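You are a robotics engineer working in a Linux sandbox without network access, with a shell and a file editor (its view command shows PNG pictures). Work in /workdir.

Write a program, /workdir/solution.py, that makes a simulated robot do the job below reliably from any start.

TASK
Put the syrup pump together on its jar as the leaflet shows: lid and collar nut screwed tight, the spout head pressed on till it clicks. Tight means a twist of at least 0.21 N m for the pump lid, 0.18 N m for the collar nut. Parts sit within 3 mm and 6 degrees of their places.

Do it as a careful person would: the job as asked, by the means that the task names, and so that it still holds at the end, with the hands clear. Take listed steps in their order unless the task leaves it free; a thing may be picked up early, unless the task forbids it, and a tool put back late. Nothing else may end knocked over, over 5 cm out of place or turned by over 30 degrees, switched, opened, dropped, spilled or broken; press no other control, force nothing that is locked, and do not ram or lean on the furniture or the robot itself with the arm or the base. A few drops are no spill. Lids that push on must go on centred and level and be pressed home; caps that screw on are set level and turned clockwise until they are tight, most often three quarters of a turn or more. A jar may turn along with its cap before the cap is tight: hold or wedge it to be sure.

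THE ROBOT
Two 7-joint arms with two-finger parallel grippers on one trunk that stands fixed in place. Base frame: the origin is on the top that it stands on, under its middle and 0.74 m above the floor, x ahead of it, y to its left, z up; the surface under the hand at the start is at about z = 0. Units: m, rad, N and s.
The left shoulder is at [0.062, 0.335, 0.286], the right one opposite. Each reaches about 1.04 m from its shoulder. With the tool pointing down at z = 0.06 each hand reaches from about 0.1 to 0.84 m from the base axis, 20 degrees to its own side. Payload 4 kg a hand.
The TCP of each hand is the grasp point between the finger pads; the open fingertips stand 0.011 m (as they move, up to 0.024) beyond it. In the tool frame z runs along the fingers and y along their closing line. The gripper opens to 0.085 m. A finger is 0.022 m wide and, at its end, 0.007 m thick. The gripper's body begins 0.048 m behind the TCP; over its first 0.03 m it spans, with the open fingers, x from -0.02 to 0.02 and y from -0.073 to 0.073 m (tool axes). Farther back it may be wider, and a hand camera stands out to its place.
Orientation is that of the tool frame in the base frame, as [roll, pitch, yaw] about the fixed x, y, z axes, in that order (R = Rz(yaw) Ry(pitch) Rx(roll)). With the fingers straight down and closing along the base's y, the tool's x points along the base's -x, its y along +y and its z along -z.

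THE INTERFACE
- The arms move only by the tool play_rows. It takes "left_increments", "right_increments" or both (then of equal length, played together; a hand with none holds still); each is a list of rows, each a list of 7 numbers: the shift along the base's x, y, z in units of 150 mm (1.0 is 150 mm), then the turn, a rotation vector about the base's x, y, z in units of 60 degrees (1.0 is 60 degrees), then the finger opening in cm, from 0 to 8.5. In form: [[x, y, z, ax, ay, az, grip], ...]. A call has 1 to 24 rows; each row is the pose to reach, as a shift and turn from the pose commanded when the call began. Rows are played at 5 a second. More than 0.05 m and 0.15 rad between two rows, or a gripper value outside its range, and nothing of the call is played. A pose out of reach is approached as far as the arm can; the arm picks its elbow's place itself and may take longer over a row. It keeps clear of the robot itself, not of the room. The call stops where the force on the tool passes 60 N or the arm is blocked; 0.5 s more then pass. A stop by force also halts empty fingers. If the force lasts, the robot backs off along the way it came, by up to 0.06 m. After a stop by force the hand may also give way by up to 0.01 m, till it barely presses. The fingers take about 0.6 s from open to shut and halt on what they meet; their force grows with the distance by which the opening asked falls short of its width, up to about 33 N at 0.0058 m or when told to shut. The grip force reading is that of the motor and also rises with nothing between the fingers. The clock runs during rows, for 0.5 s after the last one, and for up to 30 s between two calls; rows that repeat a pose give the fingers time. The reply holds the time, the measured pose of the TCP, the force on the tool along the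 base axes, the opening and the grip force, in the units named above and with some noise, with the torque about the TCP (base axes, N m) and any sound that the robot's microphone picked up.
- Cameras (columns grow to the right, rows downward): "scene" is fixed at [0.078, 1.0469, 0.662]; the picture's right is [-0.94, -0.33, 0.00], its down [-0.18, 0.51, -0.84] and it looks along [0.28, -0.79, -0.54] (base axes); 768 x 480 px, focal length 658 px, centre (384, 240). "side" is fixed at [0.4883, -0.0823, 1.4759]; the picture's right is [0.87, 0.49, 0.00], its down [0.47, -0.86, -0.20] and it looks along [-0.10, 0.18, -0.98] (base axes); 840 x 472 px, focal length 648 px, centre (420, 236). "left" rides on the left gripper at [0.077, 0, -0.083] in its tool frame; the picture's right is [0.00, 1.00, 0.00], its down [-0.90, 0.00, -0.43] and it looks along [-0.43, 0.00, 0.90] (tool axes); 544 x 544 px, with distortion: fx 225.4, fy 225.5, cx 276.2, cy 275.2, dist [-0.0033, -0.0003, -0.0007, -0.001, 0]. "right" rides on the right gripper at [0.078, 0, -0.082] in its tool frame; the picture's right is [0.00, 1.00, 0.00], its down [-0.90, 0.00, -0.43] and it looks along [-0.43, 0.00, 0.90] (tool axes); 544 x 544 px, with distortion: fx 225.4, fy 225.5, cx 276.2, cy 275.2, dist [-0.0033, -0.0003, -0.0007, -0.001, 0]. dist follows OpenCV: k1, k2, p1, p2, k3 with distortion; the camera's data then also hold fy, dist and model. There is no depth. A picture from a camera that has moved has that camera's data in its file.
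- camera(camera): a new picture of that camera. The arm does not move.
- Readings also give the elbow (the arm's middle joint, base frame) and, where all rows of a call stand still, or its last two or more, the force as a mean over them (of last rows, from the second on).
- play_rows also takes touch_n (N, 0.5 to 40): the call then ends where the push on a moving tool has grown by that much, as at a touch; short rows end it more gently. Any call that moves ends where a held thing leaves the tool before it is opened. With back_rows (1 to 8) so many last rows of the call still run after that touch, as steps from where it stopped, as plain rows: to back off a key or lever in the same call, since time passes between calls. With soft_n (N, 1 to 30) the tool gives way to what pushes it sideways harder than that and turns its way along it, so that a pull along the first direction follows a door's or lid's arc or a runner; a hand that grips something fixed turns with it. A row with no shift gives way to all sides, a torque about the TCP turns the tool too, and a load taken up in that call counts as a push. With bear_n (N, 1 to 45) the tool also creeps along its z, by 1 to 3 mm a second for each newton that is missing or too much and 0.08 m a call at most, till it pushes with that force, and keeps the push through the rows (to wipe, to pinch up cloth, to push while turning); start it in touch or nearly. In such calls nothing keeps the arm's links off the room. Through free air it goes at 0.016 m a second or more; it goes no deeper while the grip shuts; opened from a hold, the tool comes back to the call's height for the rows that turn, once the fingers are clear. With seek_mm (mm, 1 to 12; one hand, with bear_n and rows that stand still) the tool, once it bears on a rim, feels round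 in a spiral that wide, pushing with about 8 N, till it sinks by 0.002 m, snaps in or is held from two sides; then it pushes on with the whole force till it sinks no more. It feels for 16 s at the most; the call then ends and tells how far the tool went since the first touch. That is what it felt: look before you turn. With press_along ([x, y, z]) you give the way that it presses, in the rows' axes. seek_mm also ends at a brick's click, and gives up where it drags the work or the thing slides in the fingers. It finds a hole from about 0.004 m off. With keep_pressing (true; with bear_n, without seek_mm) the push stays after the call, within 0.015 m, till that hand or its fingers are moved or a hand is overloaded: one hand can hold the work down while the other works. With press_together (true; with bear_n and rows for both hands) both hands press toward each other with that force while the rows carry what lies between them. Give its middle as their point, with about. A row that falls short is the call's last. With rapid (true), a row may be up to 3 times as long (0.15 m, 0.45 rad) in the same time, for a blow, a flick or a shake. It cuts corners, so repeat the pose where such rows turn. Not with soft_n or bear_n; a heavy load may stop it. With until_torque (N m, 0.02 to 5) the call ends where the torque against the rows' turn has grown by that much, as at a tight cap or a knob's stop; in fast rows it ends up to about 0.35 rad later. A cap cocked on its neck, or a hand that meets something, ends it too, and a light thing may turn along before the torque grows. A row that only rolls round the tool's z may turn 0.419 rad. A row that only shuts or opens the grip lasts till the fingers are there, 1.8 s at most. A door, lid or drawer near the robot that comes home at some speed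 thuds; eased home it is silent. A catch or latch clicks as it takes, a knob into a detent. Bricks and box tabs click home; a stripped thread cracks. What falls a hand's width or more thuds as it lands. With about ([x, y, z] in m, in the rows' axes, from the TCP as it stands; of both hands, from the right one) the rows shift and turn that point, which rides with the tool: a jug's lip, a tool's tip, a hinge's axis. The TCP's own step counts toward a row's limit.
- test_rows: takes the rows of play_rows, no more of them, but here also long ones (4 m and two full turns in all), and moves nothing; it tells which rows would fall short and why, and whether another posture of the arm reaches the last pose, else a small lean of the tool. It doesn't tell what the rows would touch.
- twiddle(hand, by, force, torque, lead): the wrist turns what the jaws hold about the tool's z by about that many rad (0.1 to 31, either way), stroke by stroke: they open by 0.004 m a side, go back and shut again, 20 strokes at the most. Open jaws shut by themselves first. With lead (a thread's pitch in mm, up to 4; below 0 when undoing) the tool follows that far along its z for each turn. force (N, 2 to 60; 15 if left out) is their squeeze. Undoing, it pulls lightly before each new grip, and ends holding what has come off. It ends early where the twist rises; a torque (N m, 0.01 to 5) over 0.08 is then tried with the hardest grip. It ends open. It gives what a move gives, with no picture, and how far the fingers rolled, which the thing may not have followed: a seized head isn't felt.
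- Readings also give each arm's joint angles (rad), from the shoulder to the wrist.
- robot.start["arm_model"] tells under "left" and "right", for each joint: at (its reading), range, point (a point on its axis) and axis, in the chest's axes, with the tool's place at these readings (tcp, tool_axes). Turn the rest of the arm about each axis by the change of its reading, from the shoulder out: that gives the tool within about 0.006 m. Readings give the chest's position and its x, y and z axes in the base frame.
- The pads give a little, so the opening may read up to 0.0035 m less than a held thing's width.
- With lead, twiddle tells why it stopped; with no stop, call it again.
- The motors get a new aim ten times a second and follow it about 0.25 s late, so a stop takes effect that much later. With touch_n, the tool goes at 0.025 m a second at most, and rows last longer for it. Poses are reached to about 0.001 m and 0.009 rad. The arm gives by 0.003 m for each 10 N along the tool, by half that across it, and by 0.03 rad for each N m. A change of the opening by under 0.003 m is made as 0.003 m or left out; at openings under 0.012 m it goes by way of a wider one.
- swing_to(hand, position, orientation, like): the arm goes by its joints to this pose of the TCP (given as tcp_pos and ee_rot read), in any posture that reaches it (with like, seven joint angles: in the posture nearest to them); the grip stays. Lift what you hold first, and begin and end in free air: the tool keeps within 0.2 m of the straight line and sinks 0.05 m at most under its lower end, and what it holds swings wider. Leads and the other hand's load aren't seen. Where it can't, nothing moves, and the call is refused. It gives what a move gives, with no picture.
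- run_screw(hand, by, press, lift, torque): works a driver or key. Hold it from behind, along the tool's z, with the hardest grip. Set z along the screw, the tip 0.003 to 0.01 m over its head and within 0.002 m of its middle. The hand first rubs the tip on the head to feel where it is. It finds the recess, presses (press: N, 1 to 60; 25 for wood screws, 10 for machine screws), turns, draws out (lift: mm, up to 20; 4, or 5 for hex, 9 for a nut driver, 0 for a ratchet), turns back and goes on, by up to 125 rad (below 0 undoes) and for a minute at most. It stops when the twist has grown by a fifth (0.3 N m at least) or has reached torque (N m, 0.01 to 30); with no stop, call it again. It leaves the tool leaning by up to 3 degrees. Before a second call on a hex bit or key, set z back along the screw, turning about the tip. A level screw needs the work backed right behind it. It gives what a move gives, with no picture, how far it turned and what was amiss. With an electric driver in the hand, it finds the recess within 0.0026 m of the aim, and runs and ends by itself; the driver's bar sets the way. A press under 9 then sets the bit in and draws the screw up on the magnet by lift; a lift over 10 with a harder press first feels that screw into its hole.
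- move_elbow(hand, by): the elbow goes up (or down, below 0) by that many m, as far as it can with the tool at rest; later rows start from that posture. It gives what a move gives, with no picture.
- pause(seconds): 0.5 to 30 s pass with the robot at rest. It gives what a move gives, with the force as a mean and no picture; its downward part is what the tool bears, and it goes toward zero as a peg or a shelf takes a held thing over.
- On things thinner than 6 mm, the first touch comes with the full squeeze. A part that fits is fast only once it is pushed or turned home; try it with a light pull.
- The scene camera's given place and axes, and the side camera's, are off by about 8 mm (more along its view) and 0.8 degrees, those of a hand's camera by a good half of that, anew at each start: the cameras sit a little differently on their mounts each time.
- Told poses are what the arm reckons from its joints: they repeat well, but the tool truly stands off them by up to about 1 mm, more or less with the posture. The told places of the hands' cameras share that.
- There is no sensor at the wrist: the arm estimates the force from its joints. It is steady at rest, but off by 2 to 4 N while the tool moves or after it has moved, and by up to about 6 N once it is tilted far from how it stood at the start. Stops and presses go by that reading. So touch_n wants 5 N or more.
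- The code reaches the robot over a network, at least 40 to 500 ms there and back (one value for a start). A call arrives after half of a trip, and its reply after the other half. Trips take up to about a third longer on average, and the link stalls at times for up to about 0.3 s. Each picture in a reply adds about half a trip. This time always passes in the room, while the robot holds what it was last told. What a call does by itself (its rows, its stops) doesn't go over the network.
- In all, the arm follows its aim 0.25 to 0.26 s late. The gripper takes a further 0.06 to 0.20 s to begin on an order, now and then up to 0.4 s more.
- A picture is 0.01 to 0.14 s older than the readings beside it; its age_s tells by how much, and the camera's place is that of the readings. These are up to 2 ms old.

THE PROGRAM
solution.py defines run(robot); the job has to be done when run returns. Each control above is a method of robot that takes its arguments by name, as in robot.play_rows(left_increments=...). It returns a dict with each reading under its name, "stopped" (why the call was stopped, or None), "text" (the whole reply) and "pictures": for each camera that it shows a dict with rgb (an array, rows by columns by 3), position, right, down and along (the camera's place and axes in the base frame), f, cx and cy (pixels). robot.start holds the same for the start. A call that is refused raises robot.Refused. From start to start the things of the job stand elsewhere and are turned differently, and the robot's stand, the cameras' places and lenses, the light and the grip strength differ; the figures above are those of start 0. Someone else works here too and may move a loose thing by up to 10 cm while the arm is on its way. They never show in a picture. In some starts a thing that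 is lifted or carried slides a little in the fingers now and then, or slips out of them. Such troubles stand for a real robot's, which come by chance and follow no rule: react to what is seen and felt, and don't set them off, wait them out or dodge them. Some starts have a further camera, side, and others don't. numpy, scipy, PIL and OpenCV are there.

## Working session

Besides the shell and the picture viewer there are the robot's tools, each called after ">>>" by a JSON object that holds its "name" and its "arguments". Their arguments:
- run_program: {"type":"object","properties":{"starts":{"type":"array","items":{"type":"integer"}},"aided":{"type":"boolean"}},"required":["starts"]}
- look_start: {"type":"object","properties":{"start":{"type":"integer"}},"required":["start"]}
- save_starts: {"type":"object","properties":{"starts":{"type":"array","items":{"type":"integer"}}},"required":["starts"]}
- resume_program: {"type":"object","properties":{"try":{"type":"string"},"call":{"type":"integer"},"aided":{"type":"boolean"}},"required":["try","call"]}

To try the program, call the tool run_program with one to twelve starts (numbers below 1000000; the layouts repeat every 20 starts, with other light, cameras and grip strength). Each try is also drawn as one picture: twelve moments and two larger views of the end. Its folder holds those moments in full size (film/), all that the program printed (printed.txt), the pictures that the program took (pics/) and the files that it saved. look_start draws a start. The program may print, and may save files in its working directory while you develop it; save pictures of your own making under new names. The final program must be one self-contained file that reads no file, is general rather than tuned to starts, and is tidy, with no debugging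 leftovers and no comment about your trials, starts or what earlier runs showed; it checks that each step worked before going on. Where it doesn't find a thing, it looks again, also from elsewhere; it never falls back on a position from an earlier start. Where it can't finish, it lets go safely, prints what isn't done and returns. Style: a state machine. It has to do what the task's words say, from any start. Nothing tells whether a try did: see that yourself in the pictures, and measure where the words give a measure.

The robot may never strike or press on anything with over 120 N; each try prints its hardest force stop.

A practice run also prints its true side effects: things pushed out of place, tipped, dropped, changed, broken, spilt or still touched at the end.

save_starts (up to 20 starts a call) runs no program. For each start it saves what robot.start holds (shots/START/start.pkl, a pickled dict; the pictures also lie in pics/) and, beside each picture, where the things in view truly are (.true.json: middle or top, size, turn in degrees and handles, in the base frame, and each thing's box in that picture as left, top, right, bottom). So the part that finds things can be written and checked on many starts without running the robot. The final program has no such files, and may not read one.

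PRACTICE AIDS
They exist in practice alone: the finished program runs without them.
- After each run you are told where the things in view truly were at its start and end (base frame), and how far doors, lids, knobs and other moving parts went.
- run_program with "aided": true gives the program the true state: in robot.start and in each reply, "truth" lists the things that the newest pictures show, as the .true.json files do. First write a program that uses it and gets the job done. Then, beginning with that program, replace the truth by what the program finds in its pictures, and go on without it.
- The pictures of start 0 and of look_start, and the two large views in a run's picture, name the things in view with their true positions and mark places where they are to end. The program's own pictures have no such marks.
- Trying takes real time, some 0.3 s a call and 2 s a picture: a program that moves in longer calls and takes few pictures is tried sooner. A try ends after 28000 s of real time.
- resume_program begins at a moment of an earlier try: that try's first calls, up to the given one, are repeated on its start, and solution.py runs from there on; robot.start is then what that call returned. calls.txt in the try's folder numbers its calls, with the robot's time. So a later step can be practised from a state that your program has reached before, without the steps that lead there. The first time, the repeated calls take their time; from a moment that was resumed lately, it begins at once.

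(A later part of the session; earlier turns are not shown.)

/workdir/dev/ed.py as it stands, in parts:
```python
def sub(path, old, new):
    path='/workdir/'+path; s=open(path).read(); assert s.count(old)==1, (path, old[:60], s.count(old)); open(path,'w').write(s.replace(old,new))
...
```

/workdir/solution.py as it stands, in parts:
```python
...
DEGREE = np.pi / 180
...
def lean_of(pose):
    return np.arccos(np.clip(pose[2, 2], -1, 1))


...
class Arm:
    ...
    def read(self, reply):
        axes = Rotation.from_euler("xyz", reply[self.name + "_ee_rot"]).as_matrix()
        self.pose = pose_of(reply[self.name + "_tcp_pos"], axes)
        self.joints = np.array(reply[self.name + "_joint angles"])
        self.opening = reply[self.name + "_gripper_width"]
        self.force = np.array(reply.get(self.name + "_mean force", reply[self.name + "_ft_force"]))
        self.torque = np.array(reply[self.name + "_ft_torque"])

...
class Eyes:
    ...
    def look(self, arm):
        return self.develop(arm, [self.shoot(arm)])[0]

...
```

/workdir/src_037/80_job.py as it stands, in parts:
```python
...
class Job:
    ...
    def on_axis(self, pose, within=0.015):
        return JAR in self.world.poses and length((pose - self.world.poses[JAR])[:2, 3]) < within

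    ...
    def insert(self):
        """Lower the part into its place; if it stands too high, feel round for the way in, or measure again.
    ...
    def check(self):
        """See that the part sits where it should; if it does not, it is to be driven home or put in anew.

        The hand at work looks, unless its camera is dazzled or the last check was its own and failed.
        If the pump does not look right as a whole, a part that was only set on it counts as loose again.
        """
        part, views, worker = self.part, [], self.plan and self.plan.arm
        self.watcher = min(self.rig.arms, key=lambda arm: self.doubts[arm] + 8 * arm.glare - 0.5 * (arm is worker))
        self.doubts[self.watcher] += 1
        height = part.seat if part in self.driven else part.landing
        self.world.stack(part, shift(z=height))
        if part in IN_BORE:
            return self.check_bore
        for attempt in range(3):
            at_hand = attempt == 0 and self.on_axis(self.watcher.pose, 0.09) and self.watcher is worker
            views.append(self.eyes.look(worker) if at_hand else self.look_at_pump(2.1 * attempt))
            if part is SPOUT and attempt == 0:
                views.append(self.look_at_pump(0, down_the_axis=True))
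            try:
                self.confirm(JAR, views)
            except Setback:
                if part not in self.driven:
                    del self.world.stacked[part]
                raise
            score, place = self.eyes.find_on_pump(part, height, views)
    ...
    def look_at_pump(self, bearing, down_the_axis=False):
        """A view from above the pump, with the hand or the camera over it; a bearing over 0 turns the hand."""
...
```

View /workdir/view/s.png

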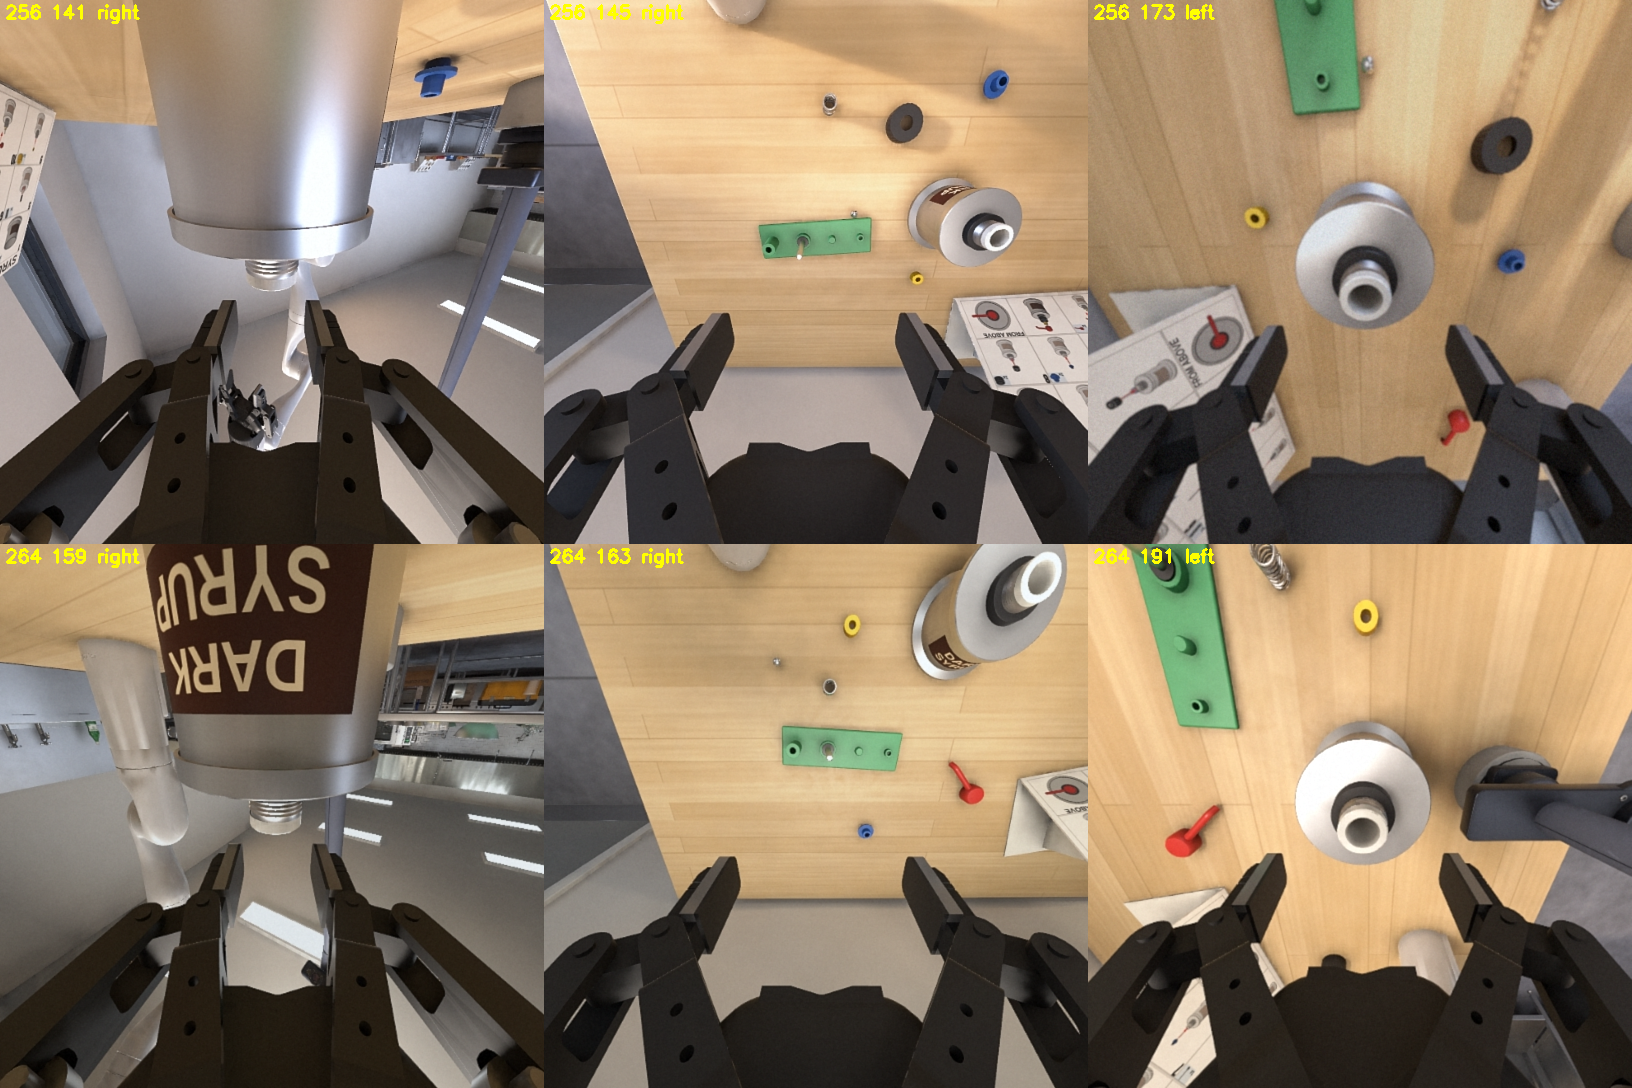

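```bash
cd /workdir && grep -n "def on_axis" -A8 solution.py; grep -n "def lean_of" -A6 solution.py; grep -n "POINT_DOWN" solution.py | head -20; grep -n "def visit" -A40 solution.py; grep -n "def let_go" -A25 solution.py; cat dev/ed.py
```

```text
2036:    def on_axis(self, pose, within=0.015):
2037-        return JAR in self.world.poses and length((pose - self.world.poses[JAR])[:2, 3]) < within
2038-
2039-    def over_pump(self):
2040-        return self.world.pump().height + 0.019
2041-
2042-    def set_down(self):
2043-        """Put the part down in the open."""
2044-        _, part, arm, _, target, _ = self.plan
74:def lean_of(pose):
75-    return np.arccos(np.clip(pose[2, 2], -1, 1))
76-
77-
78-def transform(pose, points):
79-    return np.asarray(points) @ pose[:3, :3].T + pose[:3, 3]
80-
107:POINT_DOWN = turn(y=np.pi)
111:    return pose_of(position) @ turn(z=yaw) @ POINT_DOWN
1652:            tilted = np.array([POINT_DOWN @ turn(y=tilt) for tilt in tilts])
2275:        poses = np.array([top @ turn(z=spin) @ POINT_DOWN @ aside for spin in SPINS[::2]])
1004:    def visit(self, arms, poses, costs=0.0, tidy=True):
1005-        """Take one of the hands to one of the poses, whichever is easiest; gives that arm."""
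1006-        costs = np.where(self.hand_clearance(poses, FULL_OPENING) > 0.02, costs, np.inf)
1007-        options = []
1008-        for arm in arms:
1009-            offset, rotation = gap(np.tile(arm.aim, (len(poses), 1, 1)), poses)
1010-            total = costs + self.ease(arm, poses) + 2 * length(offset) + 0.2 * length(rotation)
1011-            options += [(total[i], arm, poses[i]) for i in np.flatnonzero(np.isfinite(total))]
1012-        return self.try_in_turn([option[1:] for option in sorted(options, key=lambda option: option[0])[:4]], tidy)
1013-
1014-    def try_in_turn(self, options, tidy=False, then=()):
1015-        """Travel to the first (arm, pose) to which there is a way; tidy parks the other arm first."""
1016-        for arm, pose in options:
1017-            try:
1018-                if tidy:
1019-                    self.park(self.rig.other(arm), [pose])
1020-                if length(np.array(gap(arm.aim, pose))).max() > 0.02 or len(then):
1021-                    self.travel(arm, pose, then)
1022-                return arm
1023-            except NoWay:
1024-                continue
1025-        raise NoWay("none of the wanted poses can be reached")
1026-
1027-
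1028-# ----------------------------------------------------------------------------
1029-# Vision: pictures of the hand cameras, and fitting the shapes' edges to them
1030-# ----------------------------------------------------------------------------
1031-
1032-SAMPLE_PIXELS, NEAR = 2.5, 0.01
1033-
1034-# Each colour as ranges of blue against red, of green and of lightness, all counted from the wood of the top.
1035-COLOURS = {"grey": [(0.1, 0.8), (-0.23, 0.14), (-9, 9)], "white": [(0.1, 0.8), (-0.23, 0.14), (-0.35, 9)],
1036-           "black": [(-0.2, 0.8), (-0.23, 0.14), (-9, -0.3)], "blue": [(0.65, 9), (-0.4, 0.1), (-9, 9)],
1037-           "green": [(0.2, 1.2), (0.17, 9), (-9, 9)], "yellow": [(-9, -0.1), (0.08, 9), (-9, 9)],
1038-           "red": [(-9, -0.1), (-9, -0.17), (-9, 9)], "wood": [(-0.35, 0.28), (-0.2, 0.2), (-9, 9)]}
1039-
1040-# Straight edges on one side of the open gripper, in the tool frame (mm); they show where the camera sits.
1041-GRIPPER_EDGES = np.array([
1042-    [(-11.15, 42.83, 4.72), (-11.11, 42.78, -24.91)], [(6.44, 41.85, 8.24), (-4.94, 42.76, 10.28)],
1043-    [(10.73, 47.81, 7.09), (10.69, 42.67, 6.99)], [(7.03, 56.0, -8.29), (7.12, 56.0, -21.68)],
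1044-    [(16.9, 29.47, -50.05), (16.95, 20.81, -60.17)], [(17.2, 37.85, -58.52), (17.28, 28.26, -69.77)],
2146:    def let_go(self):
2147-        """Open the fingers and draw the hand back along them."""
2148-        arm = self.plan.arm
2149-        self.rig.glide(arm, arm.pose)
2150-        self.rig.set_fingers(arm, self.plan.hold.width + PLAY)
2151-        self.inside, arm.load = None, NO_LOAD
2152-        self.rig.glide(arm, arm.aim @ BACK_OFF)
2153-
2154-    def screw(self):
2155-        """Turn the part clockwise, stroke by stroke, till it stops and a firmer twist from a fresh grip stops too."""
2156-        _, part, arm, _, _, _ = self.plan
2157-        stops, free, limit = 0, part.thread - 0.7, max(part.thread, self.turned[part]) + np.pi
2158-        while stops < 2:
2159-            if self.turned[part] > limit or self.count("strokes") > 80:
2160-                raise Setback(f"the {part.name} does not get tight")
2161-            if self.free_roll(1) + self.free_roll(-1) < 0.5:
2162-                self.chooser.shunned.append((arm, arm.pose))
2163-                raise Setback(f"the {arm.name} arm has no room to turn the {part.name}")
2164-            careful = stops or self.turned[part] > free - 0.1
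2165-            angle = min(self.free_roll(1), 0.5 if careful else free - self.turned[part])
2166-            effort = FIRM_TWIST if stops else LIGHT_TWIST
2167-            stopped = angle > 0.05 and self.twist(angle, 0.022 if careful else ROW_TURN, effort)
2168-            stops = stops + 1 if stopped else 0
2169-            if stops == 1 or stops == 0 and self.free_roll(1) < 0.3:
2170-                wanted = part.thread + 0.7 - self.turned[part] - self.free_roll(1)
2171-                self.regrip(min(self.free_roll(-1), max(0.7, wanted)))
def sub(path, old, new):
    path='/workdir/'+path; s=open(path).read(); assert s.count(old)==1, (path, old[:60], s.count(old)); open(path,'w').write(s.replace(old,new))
def block(path, start, end, new):
    path='/workdir/'+path; s=open(path).read(); a=s.index(start); b=s.index(end,a) if end else len(s); open(path,'w').write(s[:a]+new+s[b:])
```

```bash
cd /workdir && sed -n 1962,2210p solution.py
```

```text
    @property
    def grasp(self):
        """The tool pose of the planned hold."""
        return self.world.poses[self.plan.part] @ self.plan.hold.pose

    def approach(self):
        """Bring the hand over the part, and go on only if two looks agree on where it is."""
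        _, part, arm, hold, target, _ = self.plan
        thing, grasp = JAR if part in self.world.stacked else part, self.grasp
        later = [] if target is None else [shift(z=rise) @ target @ hold.pose for rise in (0, 0.12)]
        arm.order = hold.width + PLAY
        hovers = [grasp @ shift(x, y, -0.07) for x, y in ((-0.035, 0), (-0.02, 0.03), (-0.02, -0.03), (0, 0))]
        hovers = [hover for hover in hovers
                  if self.planner.hand_clearance(between(grasp @ BACK_OFF, hover, 3), arm.order).min() > 0.012]
        hovers = [*[hovers[i] for i in np.argsort(-self.eyes.sights(arm, hovers, thing))[:2]], grasp @ BACK_OFF]
        try:
            self.planner.park(self.rig.other(arm), [grasp, *later])
            self.planner.try_in_turn([(arm, hover) for hover in hovers], then=[grasp @ BACK_OFF, grasp])
        except NoWay:
            self.chooser.shunned.append((arm, grasp))
            return self.choose
        views = [self.eyes.look(arm)]
        if thing is part and self.eyes.lies_otherwise(part, views) or self.confirm(thing, views) > 0.005:
            return self.choose
        self.rig.insist(self.rig.glide(arm, self.grasp @ BACK_OFF, self.grasp @ shift(z=-0.035)))
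        views.append(self.eyes.look(arm))
        if self.confirm(thing, views) > 0.0025 or self.planner.hand_clearance(self.grasp[None], arm.order)[0] < -0.001:
            return self.choose
        return self.grip

    def grip(self):
        """Feel the way in, shut the fingers and check the width."""
        _, part, arm, hold, target, _ = self.plan
        self.rig.insist(self.rig.glide(arm, self.grasp @ shift(z=-0.03)))
        self.rig.glide(arm, self.grasp, step=0.005, touch_n=10)
        arrived = length(gap(arm.pose, self.grasp)[0]) < 0.003
        if arrived:
            self.rig.set_fingers(arm, 0)
        if not (arrived and self.holding(0.0023)):
            self.chooser.shunned.append((arm, self.grasp))
            self.eyes.misses.append((part, self.world.poses[part]))
            self.let_go()
            raise Setback(f"the fingers did not get hold of the {part.name}")
        if target is None:
            return self.press if part is SPOUT else self.screw
        self.world.take(part)
        self.take_up(inverse(hold.pose))
        return self.lift

    def holding(self, excess=0.004):
        return -0.005 < self.plan.arm.opening - self.plan.hold.width < excess

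    def take_up(self, inside):
        """Note where the held part sits in the tool's frame."""
        points = transform(inside, self.plan.part.cloud[::2])
        self.inside, self.plan.arm.load = inside, np.column_stack([points, np.full(len(points), 0.003)])

    def look_at_load(self):
        """Take a view, and see that the part is still in the fingers and how it sits there."""
        view = self.eyes.look(self.plan.arm)
        if not self.holding():
            raise Setback(f"the {self.plan.part.name} slipped out of the fingers")
        if self.plan.part not in IN_BORE:
            self.take_up(fit_held(self.plan.part, view, self.inside))
        view.block(view.free, [transform(view.tool @ self.inside, hull) for hull in self.plan.part.hulls])
        return view

    def lift(self):
        """Lift the part clear of where it lay."""
        arm = self.plan.arm
        rise = max(0.02, self.over_pump() - self.foot_height()) if self.on_axis(arm.pose @ self.inside) else 0.02
        self.rig.insist(self.rig.glide(arm, shift(z=rise) @ arm.aim))
        return self.align if self.plan.final else self.set_down

    def on_axis(self, pose, within=0.015):
        return JAR in self.world.poses and length((pose - self.world.poses[JAR])[:2, 3]) < within

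    def over_pump(self):
        return self.world.pump().height + 0.019

    def set_down(self):
        """Put the part down in the open."""
        _, part, arm, _, target, _ = self.plan
        down = target @ inverse(self.inside)
        self.planner.park(self.rig.other(arm), [down])
        self.planner.travel(arm, shift(z=0.03) @ down, then=[down, down @ BACK_OFF])
        self.look_at_load()
        self.rig.insist(self.rig.glide(arm, shift(z=0.02) @ target @ inverse(self.inside)))
        self.lower(shift(z=-0.003) @ target @ inverse(self.inside))
        self.world.put(part, target)
        self.let_go()
        if part.stays(target):
            return self.choose
        away = between(arm.aim, arm.aim @ shift(z=-0.09), 9)
        blocked = self.planner.hand_clearance(away, arm.order, skip=[part]) < 0.005
        self.rig.play(arm, away[:max(1, np.argmax(np.r_[blocked, True]))])
        return self.survey

    # ---- Building it in

    def tool_for(self, height):
        """The tool pose that holds the part upright on the pump's axis, with its foot at that height."""
        jar, part = self.world.poses[JAR], self.plan.part
        spin = 0.0 if part is SPOUT else yaw_of(self.plan.target @ self.plan.hold.pose @ self.inside) - yaw_of(jar)
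        return jar @ shift(z=height) @ turn(z=spin) @ inverse(self.inside)

    def align(self):
        """Measure the pump and the held part with the same camera, and bring the part over its place."""
        _, part, arm, _, _, _ = self.plan
        if self.count("plans") > MAX_PLANS:
            return self.finish
        over, low = self.tool_for(self.over_pump()), self.tool_for(part.release)
        self.planner.park(self.rig.other(arm), [over, low])
        beside = [between(over, moved(over, out * distance + UP * 0.015), 4)
                  for out in heading(SPINS[::3]) for distance in (0.05, 0.11, 0.18)]
        stands = np.array([over, *[way[-1] for way in beside
                                   if self.planner.hand_clearance(way, arm.opening, arm.load).min() > 0.006]])
        costs = (length((stands - arm.aim)[:, :2, 3]) + 2 * length((stands - over)[:, :2, 3])
                 + 0.005 * np.maximum(0, 140 - self.eyes.sights(arm, stands, JAR, [(part, self.inside)])))
        stands = [*stands[np.argsort(costs)[:3]], over]
        self.planner.try_in_turn([(arm, stand) for stand in stands], then=[over, low, low @ BACK_OFF])
        views = [self.look_at_load()]
        if self.confirm(JAR, views) > 0.008:
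            return self.align
        if not self.on_axis(arm.pose @ self.inside, 0.04):
            self.rig.insist(self.rig.glide(arm, self.tool_for(self.over_pump())))
            views.append(self.look_at_load())
            if self.confirm(JAR, views) > 0.005:
                return self.align
        self.rig.insist(self.rig.glide(arm, self.tool_for(self.over_pump() - 0.011)))
        return self.insert

    def lower(self, goal):
        """Feel the way down to the goal, as far as the fingers stay clear."""
        arm = self.plan.arm
        path = between(arm.aim, goal, 80)
        blocked = self.planner.hand_clearance(path, arm.opening + 0.004) < 0.0005
        self.rig.glide(arm, path[max(0, np.argmax(np.r_[blocked, True]) - 1)], step=0.004, touch_n=8)
        if not self.holding():
            raise Setback(f"the {self.plan.part.name} slipped out of the fingers")

    def foot_height(self):
        return (self.plan.arm.pose @ self.inside)[2, 3]

    def insert(self):
        """Lower the part into its place; if it stands too high, feel round for the way in, or measure again.

        The lid has less leeway: caught on the rim at one side, it tips in the fingers and seems nearly down.
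        """
        _, part, arm, _, _, _ = self.plan
        highest = part.release + 0.001
        self.lower(self.tool_for(part.landing - 0.003))
        if self.foot_height() > highest:
            self.lower(self.tool_for(part.landing - 0.003))
        if self.foot_height() > (part.release if part is LID else highest):
            reply = self.rig.stay(arm, 3, bear_n=8, seek_mm=4, press_along=[0, 0, -1])
            highest += 0.003 * ("two sides" in (reply["stopped"] or ""))
            self.lower(shift(z=part.landing - 0.003 - self.foot_height()) @ arm.aim)
        if self.foot_height() <= highest:
            self.world.stack(part, shift(z=part.landing))
            self.inside, arm.load = None, NO_LOAD
            return self.press if part is SPOUT else self.release
        print(f"insert: the {part.name} stands {1000 * (self.foot_height() - part.landing):.0f} mm high")
        self.rig.insist(self.rig.glide(arm, shift(z=self.over_pump() - self.foot_height()) @ arm.aim))
        if self.count("jams") % 2 == 0:
            raise Setback(f"the {part.name} does not go into its place")
        return self.align

    def press(self):
        """Set the spout head true if it is not, and press it on, harder and harder, till it clicks."""
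        arm, jar, place = self.plan.arm, self.world.poses[JAR], self.world.stacked[SPOUT]
        true = shift(z=place[2, 3])
        if length(gap(place, true)[1]) > DEGREE:
            self.rig.glide(arm, jar @ true @ inverse(jar @ place) @ arm.aim, until_torque=0.42)
        for force in (15, 25, 35, 45, 45) if place[2, 3] > SPOUT.seat + 0.003 else ():
            if "snap" in self.rig.stay(arm, 6, bear_n=force, press_along=[0, 0, -1])["text"]:
                break
        self.driven.add(SPOUT)
        return self.release

    def release(self):
        self.let_go()
        return self.check

    def let_go(self):
        """Open the fingers and draw the hand back along them."""
        arm = self.plan.arm
        self.rig.glide(arm, arm.pose)
        self.rig.set_fingers(arm, self.plan.hold.width + PLAY)
        self.inside, arm.load = None, NO_LOAD
        self.rig.glide(arm, arm.aim @ BACK_OFF)

    def screw(self):
        """Turn the part clockwise, stroke by stroke, till it stops and a firmer twist from a fresh grip stops too."""
        _, part, arm, _, _, _ = self.plan
        stops, free, limit = 0, part.thread - 0.7, max(part.thread, self.turned[part]) + np.pi
        while stops < 2:
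            if self.turned[part] > limit or self.count("strokes") > 80:
                raise Setback(f"the {part.name} does not get tight")
            if self.free_roll(1) + self.free_roll(-1) < 0.5:
                self.chooser.shunned.append((arm, arm.pose))
                raise Setback(f"the {arm.name} arm has no room to turn the {part.name}")
            careful = stops or self.turned[part] > free - 0.1
            angle = min(self.free_roll(1), 0.5 if careful else free - self.turned[part])
            effort = FIRM_TWIST if stops else LIGHT_TWIST
            stopped = angle > 0.05 and self.twist(angle, 0.022 if careful else ROW_TURN, effort)
            stops = stops + 1 if stopped else 0
            if stops == 1 or stops == 0 and self.free_roll(1) < 0.3:
                wanted = part.thread + 0.7 - self.turned[part] - self.free_roll(1)
                self.regrip(min(self.free_roll(-1), max(0.7, wanted)))
        self.driven.add(part)
        return self.release

    def free_roll(self, sense):
        """How far the hand can roll about its own axis, clockwise (1) or back (-1)."""
        arm, planner = self.plan.arm, self.planner
        path = np.array([arm.aim @ turn(z=sense * ROW_TURN * row) for row in range(1, ROWS_PER_CALL + 1)])
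        joints = planner.follow(arm, arm.joints[None], path[None])[0][0]
        room_now = planner.arm_clearance(arm, arm.joints[None])[0]
        good = ((arm.slack(joints) > min(0.2, arm.slack(arm.joints) - 0.02))
                & (planner.arm_clearance(arm, joints) > min(0.03, room_now - 0.003))
                & (planner.hand_clearance(path, self.plan.hold.width + PLAY, skip=[JAR, *self.world.stacked]) > 0.008))
        return ROW_TURN * np.argmin(np.r_[good, False])

    def twist(self, angle, step, effort):
        """One stroke, pressing down so that the jar stays; tells whether the torque stopped it.

        The hand circles the pump's axis as it turns, which tells where that is.
        """
        arm, jar = self.plan.arm, self.world.poses[JAR]
        start, rows = arm.pose, int(np.ceil(angle / step - 1e-6))
        _, reply = self.rig.play(arm, [arm.aim @ turn(z=angle * row / rows) for row in range(1, rows + 1)], **effort)
        self.world.put(JAR, moved(jar, ((start + arm.pose) / 2 - jar)[:3, 3] * (1, 1, 0)))
        self.turned[self.plan.part] += wrap(yaw_of(start) - yaw_of(arm.pose) - 2) + 2
        return "torque" in (reply["stopped"] or "")

    def regrip(self, back):
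        """Open, roll back round the pump's axis and grip again."""
        _, part, arm, hold, _, _ = self.plan
        self.rig.glide(arm, arm.pose)
        self.rig.set_fingers(arm, hold.width + PLAY)
        foot = np.interp(self.turned[part], (0, part.thread), (part.landing, part.seat))
        start = self.world.poses[JAR] @ shift(z=foot) @ hold.pose
        start = start @ turn(z=wrap(yaw_of(start) - yaw_of(arm.aim)))
        self.rig.insist(self.rig.glide(arm, start, start @ turn(z=-back / 2), start @ turn(z=-back)))
        self.rig.set_fingers(arm, 0)
        if not self.holding():
            raise Setback(f"the fingers did not shut on the {part.name}")
```

```bash
cd /workdir && python3 - <<'E'
import sys; sys.path.insert(0,'dev')
from ed import sub
sub('src/80_job.py','''        The hand at work looks, unless its camera is dazzled or the last check was its own and failed.
''','''        The hand at work looks, from above, unless its camera is dazzled or the last check was its own and failed.
''')
sub('src/80_job.py','''        for attempt in range(3):
            at_hand = attempt == 0 and self.on_axis(self.watcher.pose, 0.09) and self.watcher is worker
            views.append(self.eyes.look(worker) if at_hand else self.look_at_pump(2.1 * attempt))
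''','''        at_hand = self.watcher is worker and self.on_axis(worker.pose, 0.09) and lean_of(worker.pose) > 135 * DEGREE
        for attempt in range(3):
            views.append(self.eyes.look(worker) if at_hand and attempt == 0 else self.look_at_pump(2.1 * attempt))
''')
E
python3 build.py && diff <(cat src_037/*.py) solution.py; awk 'length>120' solution.py | wc -l; python3 -c "import ast;ast.parse(open('solution.py').read())" && python3 -m pyflakes solution.py 2>&1 | head; cp -r src src_038; md5sum solution.py; sed -n 1640,1665p solution.py
```

```text
2214c2214
<         The hand at work looks, unless its camera is dazzled or the last check was its own and failed.
---
>         The hand at work looks, from above, unless its camera is dazzled or the last check was its own and failed.
2223a2224
>         at_hand = self.watcher is worker and self.on_axis(worker.pose, 0.09) and lean_of(worker.pose) > 135 * DEGREE
2225,2226c2226
<             at_hand = attempt == 0 and self.on_axis(self.watcher.pose, 0.09) and self.watcher is worker
<             views.append(self.eyes.look(worker) if at_hand else self.look_at_pump(2.1 * attempt))
---
>             views.append(self.eyes.look(worker) if at_hand and attempt == 0 else self.look_at_pump(2.1 * attempt))
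0
python3.13: No module named pyflakes
c83360ca3922084cbcae5a4362b80c38  solution.py

    def __init__(self, planner):
        self.planner, self.world, self.arms = planner, planner.world, planner.rig.arms
        self.shunned, self.staged = [], set()

    def holds(self, part, grips, tilts=TILTS):
        """The holds by which the hand can take the part as it lies, the cheapest first."""
        pose, clearance, holds = self.world.poses[part], self.planner.hand_clearance, []
        for rank, grip in enumerate(grips):
            width, upward = grip.width, (pose @ grip.frame)[2, :3]
            spins = SPINS if abs(upward[2]) > 0.9 else np.arctan2(upward[1], upward[0]) + LEVEL_SPINS
            spun = np.array([grip.frame @ turn(z=spin) @ shift(y=grip.aside) for spin in spins])
            tilted = np.array([POINT_DOWN @ turn(y=tilt) for tilt in tilts])
            on_pads = np.array([shift(aside, 0, depth - tip_depth(width)) for depth, aside, _ in PAD_SPOTS])
            poses = (spun[:, None, None] @ tilted[:, None] @ on_pads).reshape(-1, 4, 4)
            spin, _, spot = np.unravel_index(np.arange(len(poses)), (len(spins), len(tilts), len(PAD_SPOTS)))
            tools = pose @ poses
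            good = np.flatnonzero(tools[:, 2, 2] < -0.1)
            for opening, back in [(width + 0.003, 0), *[(width + PLAY, back) for back in (0, 0.012, 0.028, 0.05)]]:
                good = good[clearance(tools[good] @ shift(z=-back), opening, skip=[part] * (opening < 0.006)) > 0.0007]
            good = good[clearance(shift(z=0.02) @ tools[good], width, skip=[part]) > 0.0007]
            room = clearance(tools[good], width + PLAY, skip=[part, *self.world.stacked], top=False)
            costs = (0.4 * rank + np.array(PAD_SPOTS)[spot[good], 2] + 80 * np.maximum(0, 0.012 - room)
                     + slant_of(tools[good]) ** 2 + 4 * np.abs(tools[good, 2, 1]) * (len(spins) < len(SPINS)))
            holds += [Hold(cost, poses[i], width, spins[spin[i]] * part.spins) for cost, i in zip(costs, good)]
        return sorted(holds, key=score_of)
```

>>> {"name": "run_program", "arguments": {"starts": [268,269,270,271,272,273,274,275,276,277,278,279]}}

```text
start 268: the program ran to its end; ended at 727 s after 373 calls; force stops 0; side effects: none; picture: runs/053_start268/film.png
truly, at the start (base frame, m): syrup jar middle [0.274, 0.041, 0.058], turned -86.0 degrees; pump barrel middle [0.33, -0.34, 0.014], turned -36.0 degrees; valve ball middle [0.188, -0.103, 0.007], turned -76.0 degrees; pump spring middle [0.561, -0.142, 0.023], turned -16.0 degrees; pump plunger middle [0.329, -0.187, 0.054], turned -88.0 degrees; guide bush middle [0.415, -0.23, 0.013], turned -130.0 degrees; portion ring middle [0.269, -0.288, 0.008], turned 75.0 degrees; pump lid middle [0.332, 0.223, 0.022], turned 6.0 degrees; collar nut middle [0.156, 0.282, 0.014], turned -1.0 degrees; spout head middle [0.503, -0.036, 0.013], turned -59.0 degrees; leaflet middle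 [0.637, 0.292, 0.133], turned -89.0 degrees; drain rack middle [0.328, -0.162, 0.027], turned -88.0 degrees
truly, at the end (base frame, m): syrup jar middle [0.274, 0.041, 0.058], turned -86.0 degrees; pump barrel middle [0.275, 0.041, 0.088], turned -140.0 degrees; valve ball middle [0.275, 0.041, 0.092], turned -5.0 degrees; pump spring middle [0.275, 0.041, 0.109], turned -52.0 degrees; pump plunger middle [0.274, 0.042, 0.177], turned -75.0 degrees; guide bush middle [0.275, 0.041, 0.162], turned -85.0 degrees; portion ring middle [0.275, 0.041, 0.182], turned 60.0 degrees; pump lid middle [0.274, 0.041, 0.127], turned 179.0 degrees; collar nut middle [0.274, 0.041, 0.15], turned 40.0 degrees; spout head middle [0.276, 0.01, 0.224], turned -86.0 degrees
approach: the pump lid is not where it was
the pump is put together

start 269: the program ran to its end; ended at 815 s after 369 calls; force stops 0; side effects: none; picture: runs/053_start269/film.png
truly, at the start (base frame, m): syrup jar middle [0.384, 0.086, 0.058], turned -90.0 degrees; pump barrel middle [0.251, 0.051, 0.014], turned 161.0 degrees; valve ball middle [0.437, -0.016, 0.007], turned 36.0 degrees; pump spring middle [0.281, -0.167, 0.023], turned 126.0 degrees; pump plunger middle [0.428, -0.225, 0.054], turned -78.0 degrees; guide bush middle [0.327, -0.065, 0.013], turned 158.0 degrees; portion ring middle [0.272, -0.229, 0.008], turned 0.0 degrees; pump lid middle [0.411, 0.307, 0.022], turned -22.0 degrees; collar nut middle [0.218, -0.077, 0.014], turned -111.0 degrees; spout head middle [0.251, 0.246, 0.013], turned 159.0 degrees; leaflet middle [0.648, 0.344, 0.133], turned -86.0 degrees; drain rack middle [0.423, -0.201, 0.027], turned -78.0 degrees
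truly, at the end (base frame, m): syrup jar middle [0.384, 0.086, 0.058], turned -90.0 degrees; pump barrel middle [0.384, 0.086, 0.088], turned -176.0 degrees; pump spring middle [0.384, 0.085, 0.109], turned 77.0 degrees; pump plunger middle [0.384, 0.086, 0.177], turned -75.0 degrees; guide bush middle [0.384, 0.086, 0.162], turned 129.0 degrees; portion ring middle [0.384, 0.085, 0.182], turned -45.0 degrees; pump lid middle [0.384, 0.086, 0.127], turned 157.0 degrees; collar nut middle [0.384, 0.086, 0.15], turned -177.0 degrees; spout head middle [0.384, 0.053, 0.224], turned -91.0 degrees
approach: the pump lid is not where it was
the pump is put together

start 270: the program ran to its end; ended at 754 s after 368 calls; force stops 0; side effects: none; picture: runs/053_start270/film.png
truly, at the start (base frame, m): syrup jar middle [0.352, 0.223, 0.058], turned 91.0 degrees; pump barrel middle [0.146, -0.002, 0.014], turned -89.0 degrees; valve ball middle [0.343, -0.238, 0.007], turned 65.0 degrees; pump spring middle [0.18, 0.115, 0.023], turned -78.0 degrees; pump plunger middle [0.309, -0.031, 0.054], turned -105.0 degrees; guide bush middle [0.539, 0.086, 0.013], turned 104.0 degrees; portion ring middle [0.27, -0.157, 0.008], turned -136.0 degrees; pump lid middle [0.347, 0.384, 0.022], turned 83.0 degrees; collar nut middle [0.194, 0.225, 0.014], turned 11.0 degrees; spout head middle [0.152, 0.451, 0.013], turned -132.0 degrees; leaflet middle [0.541, 0.367, 0.133], turned -90.0 degrees; drain rack middle [0.315, -0.007, 0.027], turned -105.0 degrees
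truly, at the end (base frame, m): syrup jar middle [0.352, 0.223, 0.058], turned 91.0 degrees; pump barrel middle [0.353, 0.223, 0.088], turned -8.0 degrees; pump spring middle [0.353, 0.224, 0.109], turned -70.0 degrees; pump plunger middle [0.353, 0.223, 0.177], turned -43.0 degrees; guide bush middle [0.353, 0.223, 0.162], turned 149.0 degrees; portion ring middle [0.353, 0.223, 0.182], turned -47.0 degrees; pump lid middle [0.352, 0.223, 0.127], turned -86.0 degrees; collar nut middle [0.352, 0.223, 0.15], turned -15.0 degrees; spout head middle [0.352, 0.256, 0.224], turned 92.0 degrees; leaflet middle [0.541, 0.367, 0.133], turned -90.0 degrees
approach: the pump lid is not where it was
the pump is put together

start 271: the program ran to its end; ended at 653 s after 333 calls; force stops 0; side effects: none; picture: runs/053_start271/film.png
truly, at the start (base frame, m): syrup jar middle [0.34, 0.076, 0.058], turned -95.0 degrees; pump barrel middle [0.397, -0.227, 0.016], turned 49.0 degrees; valve ball middle [0.246, -0.231, 0.007], turned -121.0 degrees; pump spring middle [0.439, -0.031, 0.023], turned -173.0 degrees; pump plunger middle [0.463, -0.24, 0.054], turned -109.0 degrees; guide bush middle [0.176, -0.007, 0.013], turned 178.0 degrees; portion ring middle [0.333, -0.111, 0.008], turned 120.0 degrees; pump lid middle [0.36, 0.278, 0.022], turned -81.0 degrees; collar nut middle [0.192, 0.116, 0.014], turned 48.0 degrees; spout head middle [0.177, 0.433, 0.013], turned 117.0 degrees; drain rack middle [0.472, -0.217, 0.027], turned -109.0 degrees; leaflet middle [0.591, 0.422, 0.133], turned -95.0 degrees
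truly, at the end (base frame, m): syrup jar middle [0.341, 0.076, 0.058], turned -95.0 degrees; pump barrel middle [0.341, 0.075, 0.088], turned -122.0 degrees; valve ball middle [0.341, 0.075, 0.091], turned 107.0 degrees; pump spring middle [0.34, 0.075, 0.109], turned -178.0 degrees; pump plunger middle [0.341, 0.076, 0.177], turned -32.0 degrees; guide bush middle [0.341, 0.076, 0.162], turned 178.0 degrees; portion ring middle [0.341, 0.076, 0.182], turned 111.0 degrees; pump lid middle [0.341, 0.076, 0.127], turned 95.0 degrees; collar nut middle [0.341, 0.076, 0.15], turned 12.0 degrees; spout head middle [0.338, 0.044, 0.223], turned -95.0 degrees
the pump is put together

start 272: the program ran to its end; ended at 604 s after 332 calls; force stops 0; side effects: none; picture: runs/053_start272/film.png
truly, at the start (base frame, m): syrup jar middle [0.448, -0.124, 0.058], turned 80.0 degrees; pump barrel middle [0.257, -0.122, 0.016], turned -2.0 degrees; valve ball middle [0.247, -0.03, 0.015], turned 36.0 degrees; pump spring middle [0.392, 0.19, 0.023], turned -53.0 degrees; pump plunger middle [0.225, -0.08, 0.054], turned -144.0 degrees; guide bush middle [0.621, -0.039, 0.013], turned -103.0 degrees; portion ring middle [0.517, 0.127, 0.008], turned 164.0 degrees; pump lid middle [0.736, -0.102, 0.022], turned 69.0 degrees; collar nut middle [0.421, 0.04, 0.014], turned -56.0 degrees; spout head middle [0.549, 0.219, 0.013], turned 13.0 degrees; leaflet middle [0.623, -0.339, 0.133], turned -177.0 degrees; drain rack middle [0.245, -0.065, 0.027], turned -144.0 degrees
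truly, at the end (base frame, m): syrup jar middle [0.449, -0.124, 0.058], turned 80.0 degrees; pump barrel middle [0.449, -0.123, 0.088], turned 47.0 degrees; valve ball middle [0.449, -0.123, 0.091], turned -121.0 degrees; pump spring middle [0.449, -0.123, 0.109], turned -29.0 degrees; pump plunger middle [0.449, -0.123, 0.177], turned -151.0 degrees; guide bush middle [0.449, -0.123, 0.162], turned -74.0 degrees; portion ring middle [0.449, -0.123, 0.182], turned 161.0 degrees; pump lid middle [0.449, -0.124, 0.127], turned -74.0 degrees; collar nut middle [0.449, -0.124, 0.15], turned -62.0 degrees; spout head middle [0.455, -0.091, 0.224], turned 80.0 degrees
the pump is put together

start 273: the program ran to its end; ended at 584 s after 181 calls; force stops 0; side effects: none; picture: runs/053_start273/film.png
truly, at the start (base frame, m): syrup jar middle [0.531, 0.027, 0.058], turned 167.0 degrees; pump barrel middle [0.376, -0.184, 0.014], turned -140.0 degrees; valve ball middle [0.24, -0.05, 0.007], turned 110.0 degrees; pump spring middle [0.317, 0.079, 0.023], turned -89.0 degrees; pump plunger middle [0.176, -0.153, 0.054], turned -170.0 degrees; guide bush middle [0.442, -0.187, 0.013], turned -39.0 degrees; portion ring middle [0.37, 0.022, 0.008], turned -17.0 degrees; pump lid middle [0.745, -0.063, 0.022], turned 95.0 degrees; collar nut middle [0.474, -0.106, 0.014], turned -17.0 degrees; spout head middle [0.674, 0.14, 0.013], turned -97.0 degrees; drain rack middle [0.201, -0.149, 0.027], turned -170.0 degrees; leaflet middle [0.758, -0.333, 0.133], turned 178.0 degrees
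truly, at the end (base frame, m): syrup jar middle [0.531, 0.027, 0.058], turned 167.0 degrees; pump barrel middle [0.376, -0.184, 0.014], turned -140.0 degrees; valve ball middle [0.24, -0.05, 0.007], turned 110.0 degrees; pump spring middle [0.317, 0.079, 0.023], turned -89.0 degrees; pump plunger middle [0.176, -0.153, 0.054], turned -170.0 degrees; guide bush middle [0.442, -0.187, 0.013], turned -39.0 degrees; portion ring middle [0.37, 0.022, 0.008], turned -17.0 degrees; pump lid middle [0.745, -0.063, 0.022], turned 95.0 degrees; collar nut middle [0.474, -0.106, 0.014], turned -17.0 degrees; spout head middle [0.674, 0.14, 0.013], turned -97.0 degrees
not done: pump lid, pump barrel, valve ball, pump spring, pump plunger, guide bush, collar nut, portion ring, spout head

start 274: the program ran to its end; ended at 583 s after 322 calls; force stops 0; side effects: none; picture: runs/053_start274/film.png
truly, at the start (base frame, m): syrup jar middle [0.171, 0.081, 0.058], turned 98.0 degrees; pump barrel middle [0.482, -0.011, 0.014], turned -170.0 degrees; valve ball middle [0.192, -0.025, 0.007], turned -128.0 degrees; pump spring middle [0.201, -0.107, 0.023], turned -161.0 degrees; pump plunger middle [0.451, -0.096, 0.054], turned -57.0 degrees; guide bush middle [0.273, -0.215, 0.013], turned 63.0 degrees; portion ring middle [0.44, -0.241, 0.008], turned 176.0 degrees; pump lid middle [0.337, 0.393, 0.022], turned 157.0 degrees; collar nut middle [0.205, 0.235, 0.014], turned 26.0 degrees; spout head middle [0.295, 0.18, 0.013], turned 101.0 degrees; leaflet middle [0.636, 0.44, 0.133], turned -92.0 degrees; drain rack middle [0.438, -0.074, 0.027], turned -57.0 degrees
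truly, at the end (base frame, m): syrup jar middle [0.17, 0.079, 0.058], turned 97.0 degrees; pump barrel middle [0.17, 0.078, 0.088], turned -92.0 degrees; valve ball middle [0.17, 0.078, 0.091], turned 91.0 degrees; pump spring middle [0.17, 0.078, 0.109], turned -123.0 degrees; pump plunger middle [0.169, 0.078, 0.177], turned -122.0 degrees; guide bush middle [0.169, 0.078, 0.162], turned 63.0 degrees; portion ring middle [0.169, 0.078, 0.182], turned 117.0 degrees; pump lid middle [0.17, 0.079, 0.127], turned -71.0 degrees; collar nut middle [0.17, 0.079, 0.15], turned 15.0 degrees; spout head middle [0.166, 0.11, 0.224], turned 96.0 degrees
the pump is put together

start 275: the program ran to its end; ended at 713 s after 359 calls; force stops 0; side effects: none; picture: runs/053_start275/film.png
truly, at the start (base frame, m): syrup jar middle [0.265, 0.141, 0.058], turned 114.0 degrees; pump barrel middle [0.275, -0.241, 0.014], turned -91.0 degrees; valve ball middle [0.239, -0.18, 0.007], turned 149.0 degrees; pump spring middle [0.254, 0.005, 0.023], turned 11.0 degrees; pump plunger middle [0.347, -0.146, 0.054], turned -91.0 degrees; guide bush middle [0.425, 0.015, 0.013], turned 78.0 degrees; portion ring middle [0.21, -0.059, 0.008], turned -70.0 degrees; pump lid middle [0.319, 0.35, 0.022], turned -107.0 degrees; collar nut middle [0.114, 0.129, 0.014], turned 116.0 degrees; spout head middle [0.177, 0.345, 0.013], turned 32.0 degrees; leaflet middle [0.546, 0.346, 0.133], turned -87.0 degrees; drain rack middle [0.348, -0.121, 0.027], turned -91.0 degrees
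truly, at the end (base frame, m): syrup jar middle [0.265, 0.141, 0.058], turned 114.0 degrees; pump barrel middle [0.266, 0.141, 0.088], turned -151.0 degrees; valve ball middle [0.266, 0.141, 0.091], turned -114.0 degrees; pump spring middle [0.265, 0.141, 0.109], turned 2.0 degrees; pump plunger middle [0.266, 0.141, 0.177], turned -51.0 degrees; guide bush middle [0.265, 0.142, 0.162], turned 107.0 degrees; portion ring middle [0.266, 0.141, 0.182], turned -10.0 degrees; pump lid middle [0.265, 0.141, 0.127], turned 80.0 degrees; collar nut middle [0.265, 0.141, 0.15], turned 99.0 degrees; spout head middle [0.253, 0.171, 0.224], turned 113.0 degrees
the pump is put together

start 276: the program ran to its end; ended at 582 s after 323 calls; force stops 0; side effects: none; picture: runs/053_start276/film.png
truly, at the start (base frame, m): syrup jar middle [0.372, 0.016, 0.058], turned -86.0 degrees; pump barrel middle [0.473, -0.094, 0.014], turned -161.0 degrees; valve ball middle [0.367, -0.154, 0.007], turned 32.0 degrees; pump spring middle [0.203, -0.203, 0.023], turned 76.0 degrees; pump plunger middle [0.419, -0.251, 0.054], turned -86.0 degrees; guide bush middle [0.176, 0.05, 0.013], turned 151.0 degrees; portion ring middle [0.503, -0.01, 0.008], turned -14.0 degrees; pump lid middle [0.335, 0.231, 0.022], turned 112.0 degrees; collar nut middle [0.227, -0.083, 0.014], turned 43.0 degrees; spout head middle [0.196, 0.419, 0.013], turned 76.0 degrees; drain rack middle [0.417, -0.226, 0.027], turned -86.0 degrees; leaflet middle [0.64, 0.304, 0.133], turned -86.0 degrees
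truly, at the end (base frame, m): syrup jar middle [0.373, 0.015, 0.058], turned -86.0 degrees; pump barrel middle [0.373, 0.016, 0.088], turned -47.0 degrees; pump plunger middle [0.373, 0.016, 0.177], turned -74.0 degrees; guide bush middle [0.373, 0.016, 0.162], turned -150.0 degrees; portion ring middle [0.374, 0.016, 0.182], turned -15.0 degrees; pump lid middle [0.373, 0.015, 0.127], turned -137.0 degrees; collar nut middle [0.373, 0.015, 0.15], turned 73.0 degrees; spout head middle [0.375, -0.016, 0.223], turned -86.0 degrees
the pump is put together

start 277: the program ran to its end; ended at 635 s after 343 calls; force stops 0; side effects: none; picture: runs/053_start277/film.png
truly, at the start (base frame, m): syrup jar middle [0.471, 0.139, 0.058], turned 170.0 degrees; pump barrel middle [0.327, 0.178, 0.014], turned -39.0 degrees; valve ball middle [0.473, -0.045, 0.007], turned 117.0 degrees; pump spring middle [0.153, -0.007, 0.023], turned -78.0 degrees; pump plunger middle [0.366, -0.095, 0.054], turned -92.0 degrees; guide bush middle [0.168, -0.082, 0.013], turned -132.0 degrees; portion ring middle [0.226, -0.177, 0.008], turned -40.0 degrees; pump lid middle [0.397, 0.358, 0.022], turned -95.0 degrees; collar nut middle [0.278, 0.318, 0.014], turned 55.0 degrees; spout head middle [0.092, 0.442, 0.013], turned 165.0 degrees; drain rack middle [0.367, -0.07, 0.027], turned -92.0 degrees; leaflet middle [0.615, 0.511, 0.133], turned -92.0 degrees
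truly, at the end (base frame, m): syrup jar middle [0.471, 0.139, 0.058], turned 170.0 degrees; pump barrel middle [0.471, 0.14, 0.088], turned -39.0 degrees; valve ball middle [0.471, 0.14, 0.091], turned 54.0 degrees; pump spring middle [0.472, 0.14, 0.109], turned -75.0 degrees; pump plunger middle [0.471, 0.14, 0.177], turned -16.0 degrees; guide bush middle [0.472, 0.14, 0.162], turned -73.0 degrees; portion ring middle [0.472, 0.14, 0.182], turned 51.0 degrees; pump lid middle [0.471, 0.139, 0.127], turned 30.0 degrees; collar nut middle [0.471, 0.139, 0.15], turned 77.0 degrees; spout head middle [0.44, 0.145, 0.223], turned 171.0 degrees
the pump is put together

start 278: the program ran to its end; ended at 715 s after 353 calls; force stops 0; side effects: none; picture: runs/053_start278/film.png
truly, at the start (base frame, m): syrup jar middle [0.373, 0.254, 0.058], turned -96.0 degrees; pump barrel middle [0.3, 0.072, 0.014], turned 151.0 degrees; valve ball middle [0.207, 0.108, 0.007], turned -166.0 degrees; pump spring middle [0.47, -0.113, 0.023], turned 27.0 degrees; pump plunger middle [0.276, -0.156, 0.054], turned -97.0 degrees; guide bush middle [0.414, -0.015, 0.013], turned 87.0 degrees; portion ring middle [0.217, 0.076, 0.008], turned -14.0 degrees; pump lid middle [0.367, 0.44, 0.022], turned 94.0 degrees; collar nut middle [0.176, 0.009, 0.014], turned -116.0 degrees; spout head middle [0.19, 0.355, 0.013], turned 30.0 degrees; leaflet middle [0.609, 0.334, 0.133], turned -103.0 degrees; drain rack middle [0.279, -0.131, 0.027], turned -97.0 degrees
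truly, at the end (base frame, m): syrup jar middle [0.373, 0.254, 0.058], turned -96.0 degrees; pump barrel middle [0.372, 0.254, 0.088], turned 138.0 degrees; pump spring middle [0.372, 0.254, 0.109], turned 83.0 degrees; pump plunger middle [0.371, 0.254, 0.177], turned 0.0 degrees; guide bush middle [0.372, 0.254, 0.162], turned 86.0 degrees; portion ring middle [0.372, 0.253, 0.182], turned -14.0 degrees; pump lid middle [0.373, 0.254, 0.127], turned -80.0 degrees; collar nut middle [0.373, 0.254, 0.15], turned -134.0 degrees; spout head middle [0.368, 0.222, 0.224], turned -96.0 degrees; leaflet middle [0.609, 0.334, 0.133], turned -103.0 degrees
the pump is put together

start 279: the program ran to its end; ended at 836 s after 442 calls; force stops 0; side effects: none; picture: runs/053_start279/film.png
truly, at the start (base frame, m): syrup jar middle [0.291, 0.055, 0.058], turned 89.0 degrees; pump barrel middle [0.388, -0.062, 0.016], turned 171.0 degrees; valve ball middle [0.381, 0.043, 0.007], turned -34.0 degrees; pump spring middle [0.187, -0.032, 0.023], turned -119.0 degrees; pump plunger middle [0.35, -0.24, 0.054], turned -90.0 degrees; guide bush middle [0.135, -0.164, 0.013], turned 151.0 degrees; portion ring middle [0.547, -0.103, 0.008], turned -63.0 degrees; pump lid middle [0.293, 0.239, 0.022], turned 72.0 degrees; collar nut middle [0.133, 0.062, 0.014], turned 140.0 degrees; spout head middle [0.028, 0.222, 0.013], turned -149.0 degrees; leaflet middle [0.576, 0.237, 0.133], turned -80.0 degrees; drain rack middle [0.35, -0.215, 0.027], turned -90.0 degrees
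truly, at the end (base frame, m): syrup jar middle [0.291, 0.055, 0.058], turned 89.0 degrees; pump barrel middle [0.291, 0.055, 0.088], turned 114.0 degrees; pump spring middle [0.291, 0.055, 0.109], turned -102.0 degrees; pump plunger middle [0.291, 0.055, 0.177], turned 11.0 degrees; guide bush middle [0.291, 0.055, 0.162], turned 89.0 degrees; portion ring middle [0.291, 0.056, 0.182], turned -93.0 degrees; pump lid middle [0.291, 0.055, 0.127], turned -103.0 degrees; collar nut middle [0.291, 0.055, 0.15], turned 164.0 degrees; spout head middle [0.291, 0.088, 0.224], turned 89.0 degrees
align: a move ended early: stopped in row 6 (right hand): the held thing left the tool; the commanded pose is now the measured one
align: a move ended early: stopped in row 1 (right hand): the held thing left the tool; the commanded pose is now the measured one
the pump is put together
```

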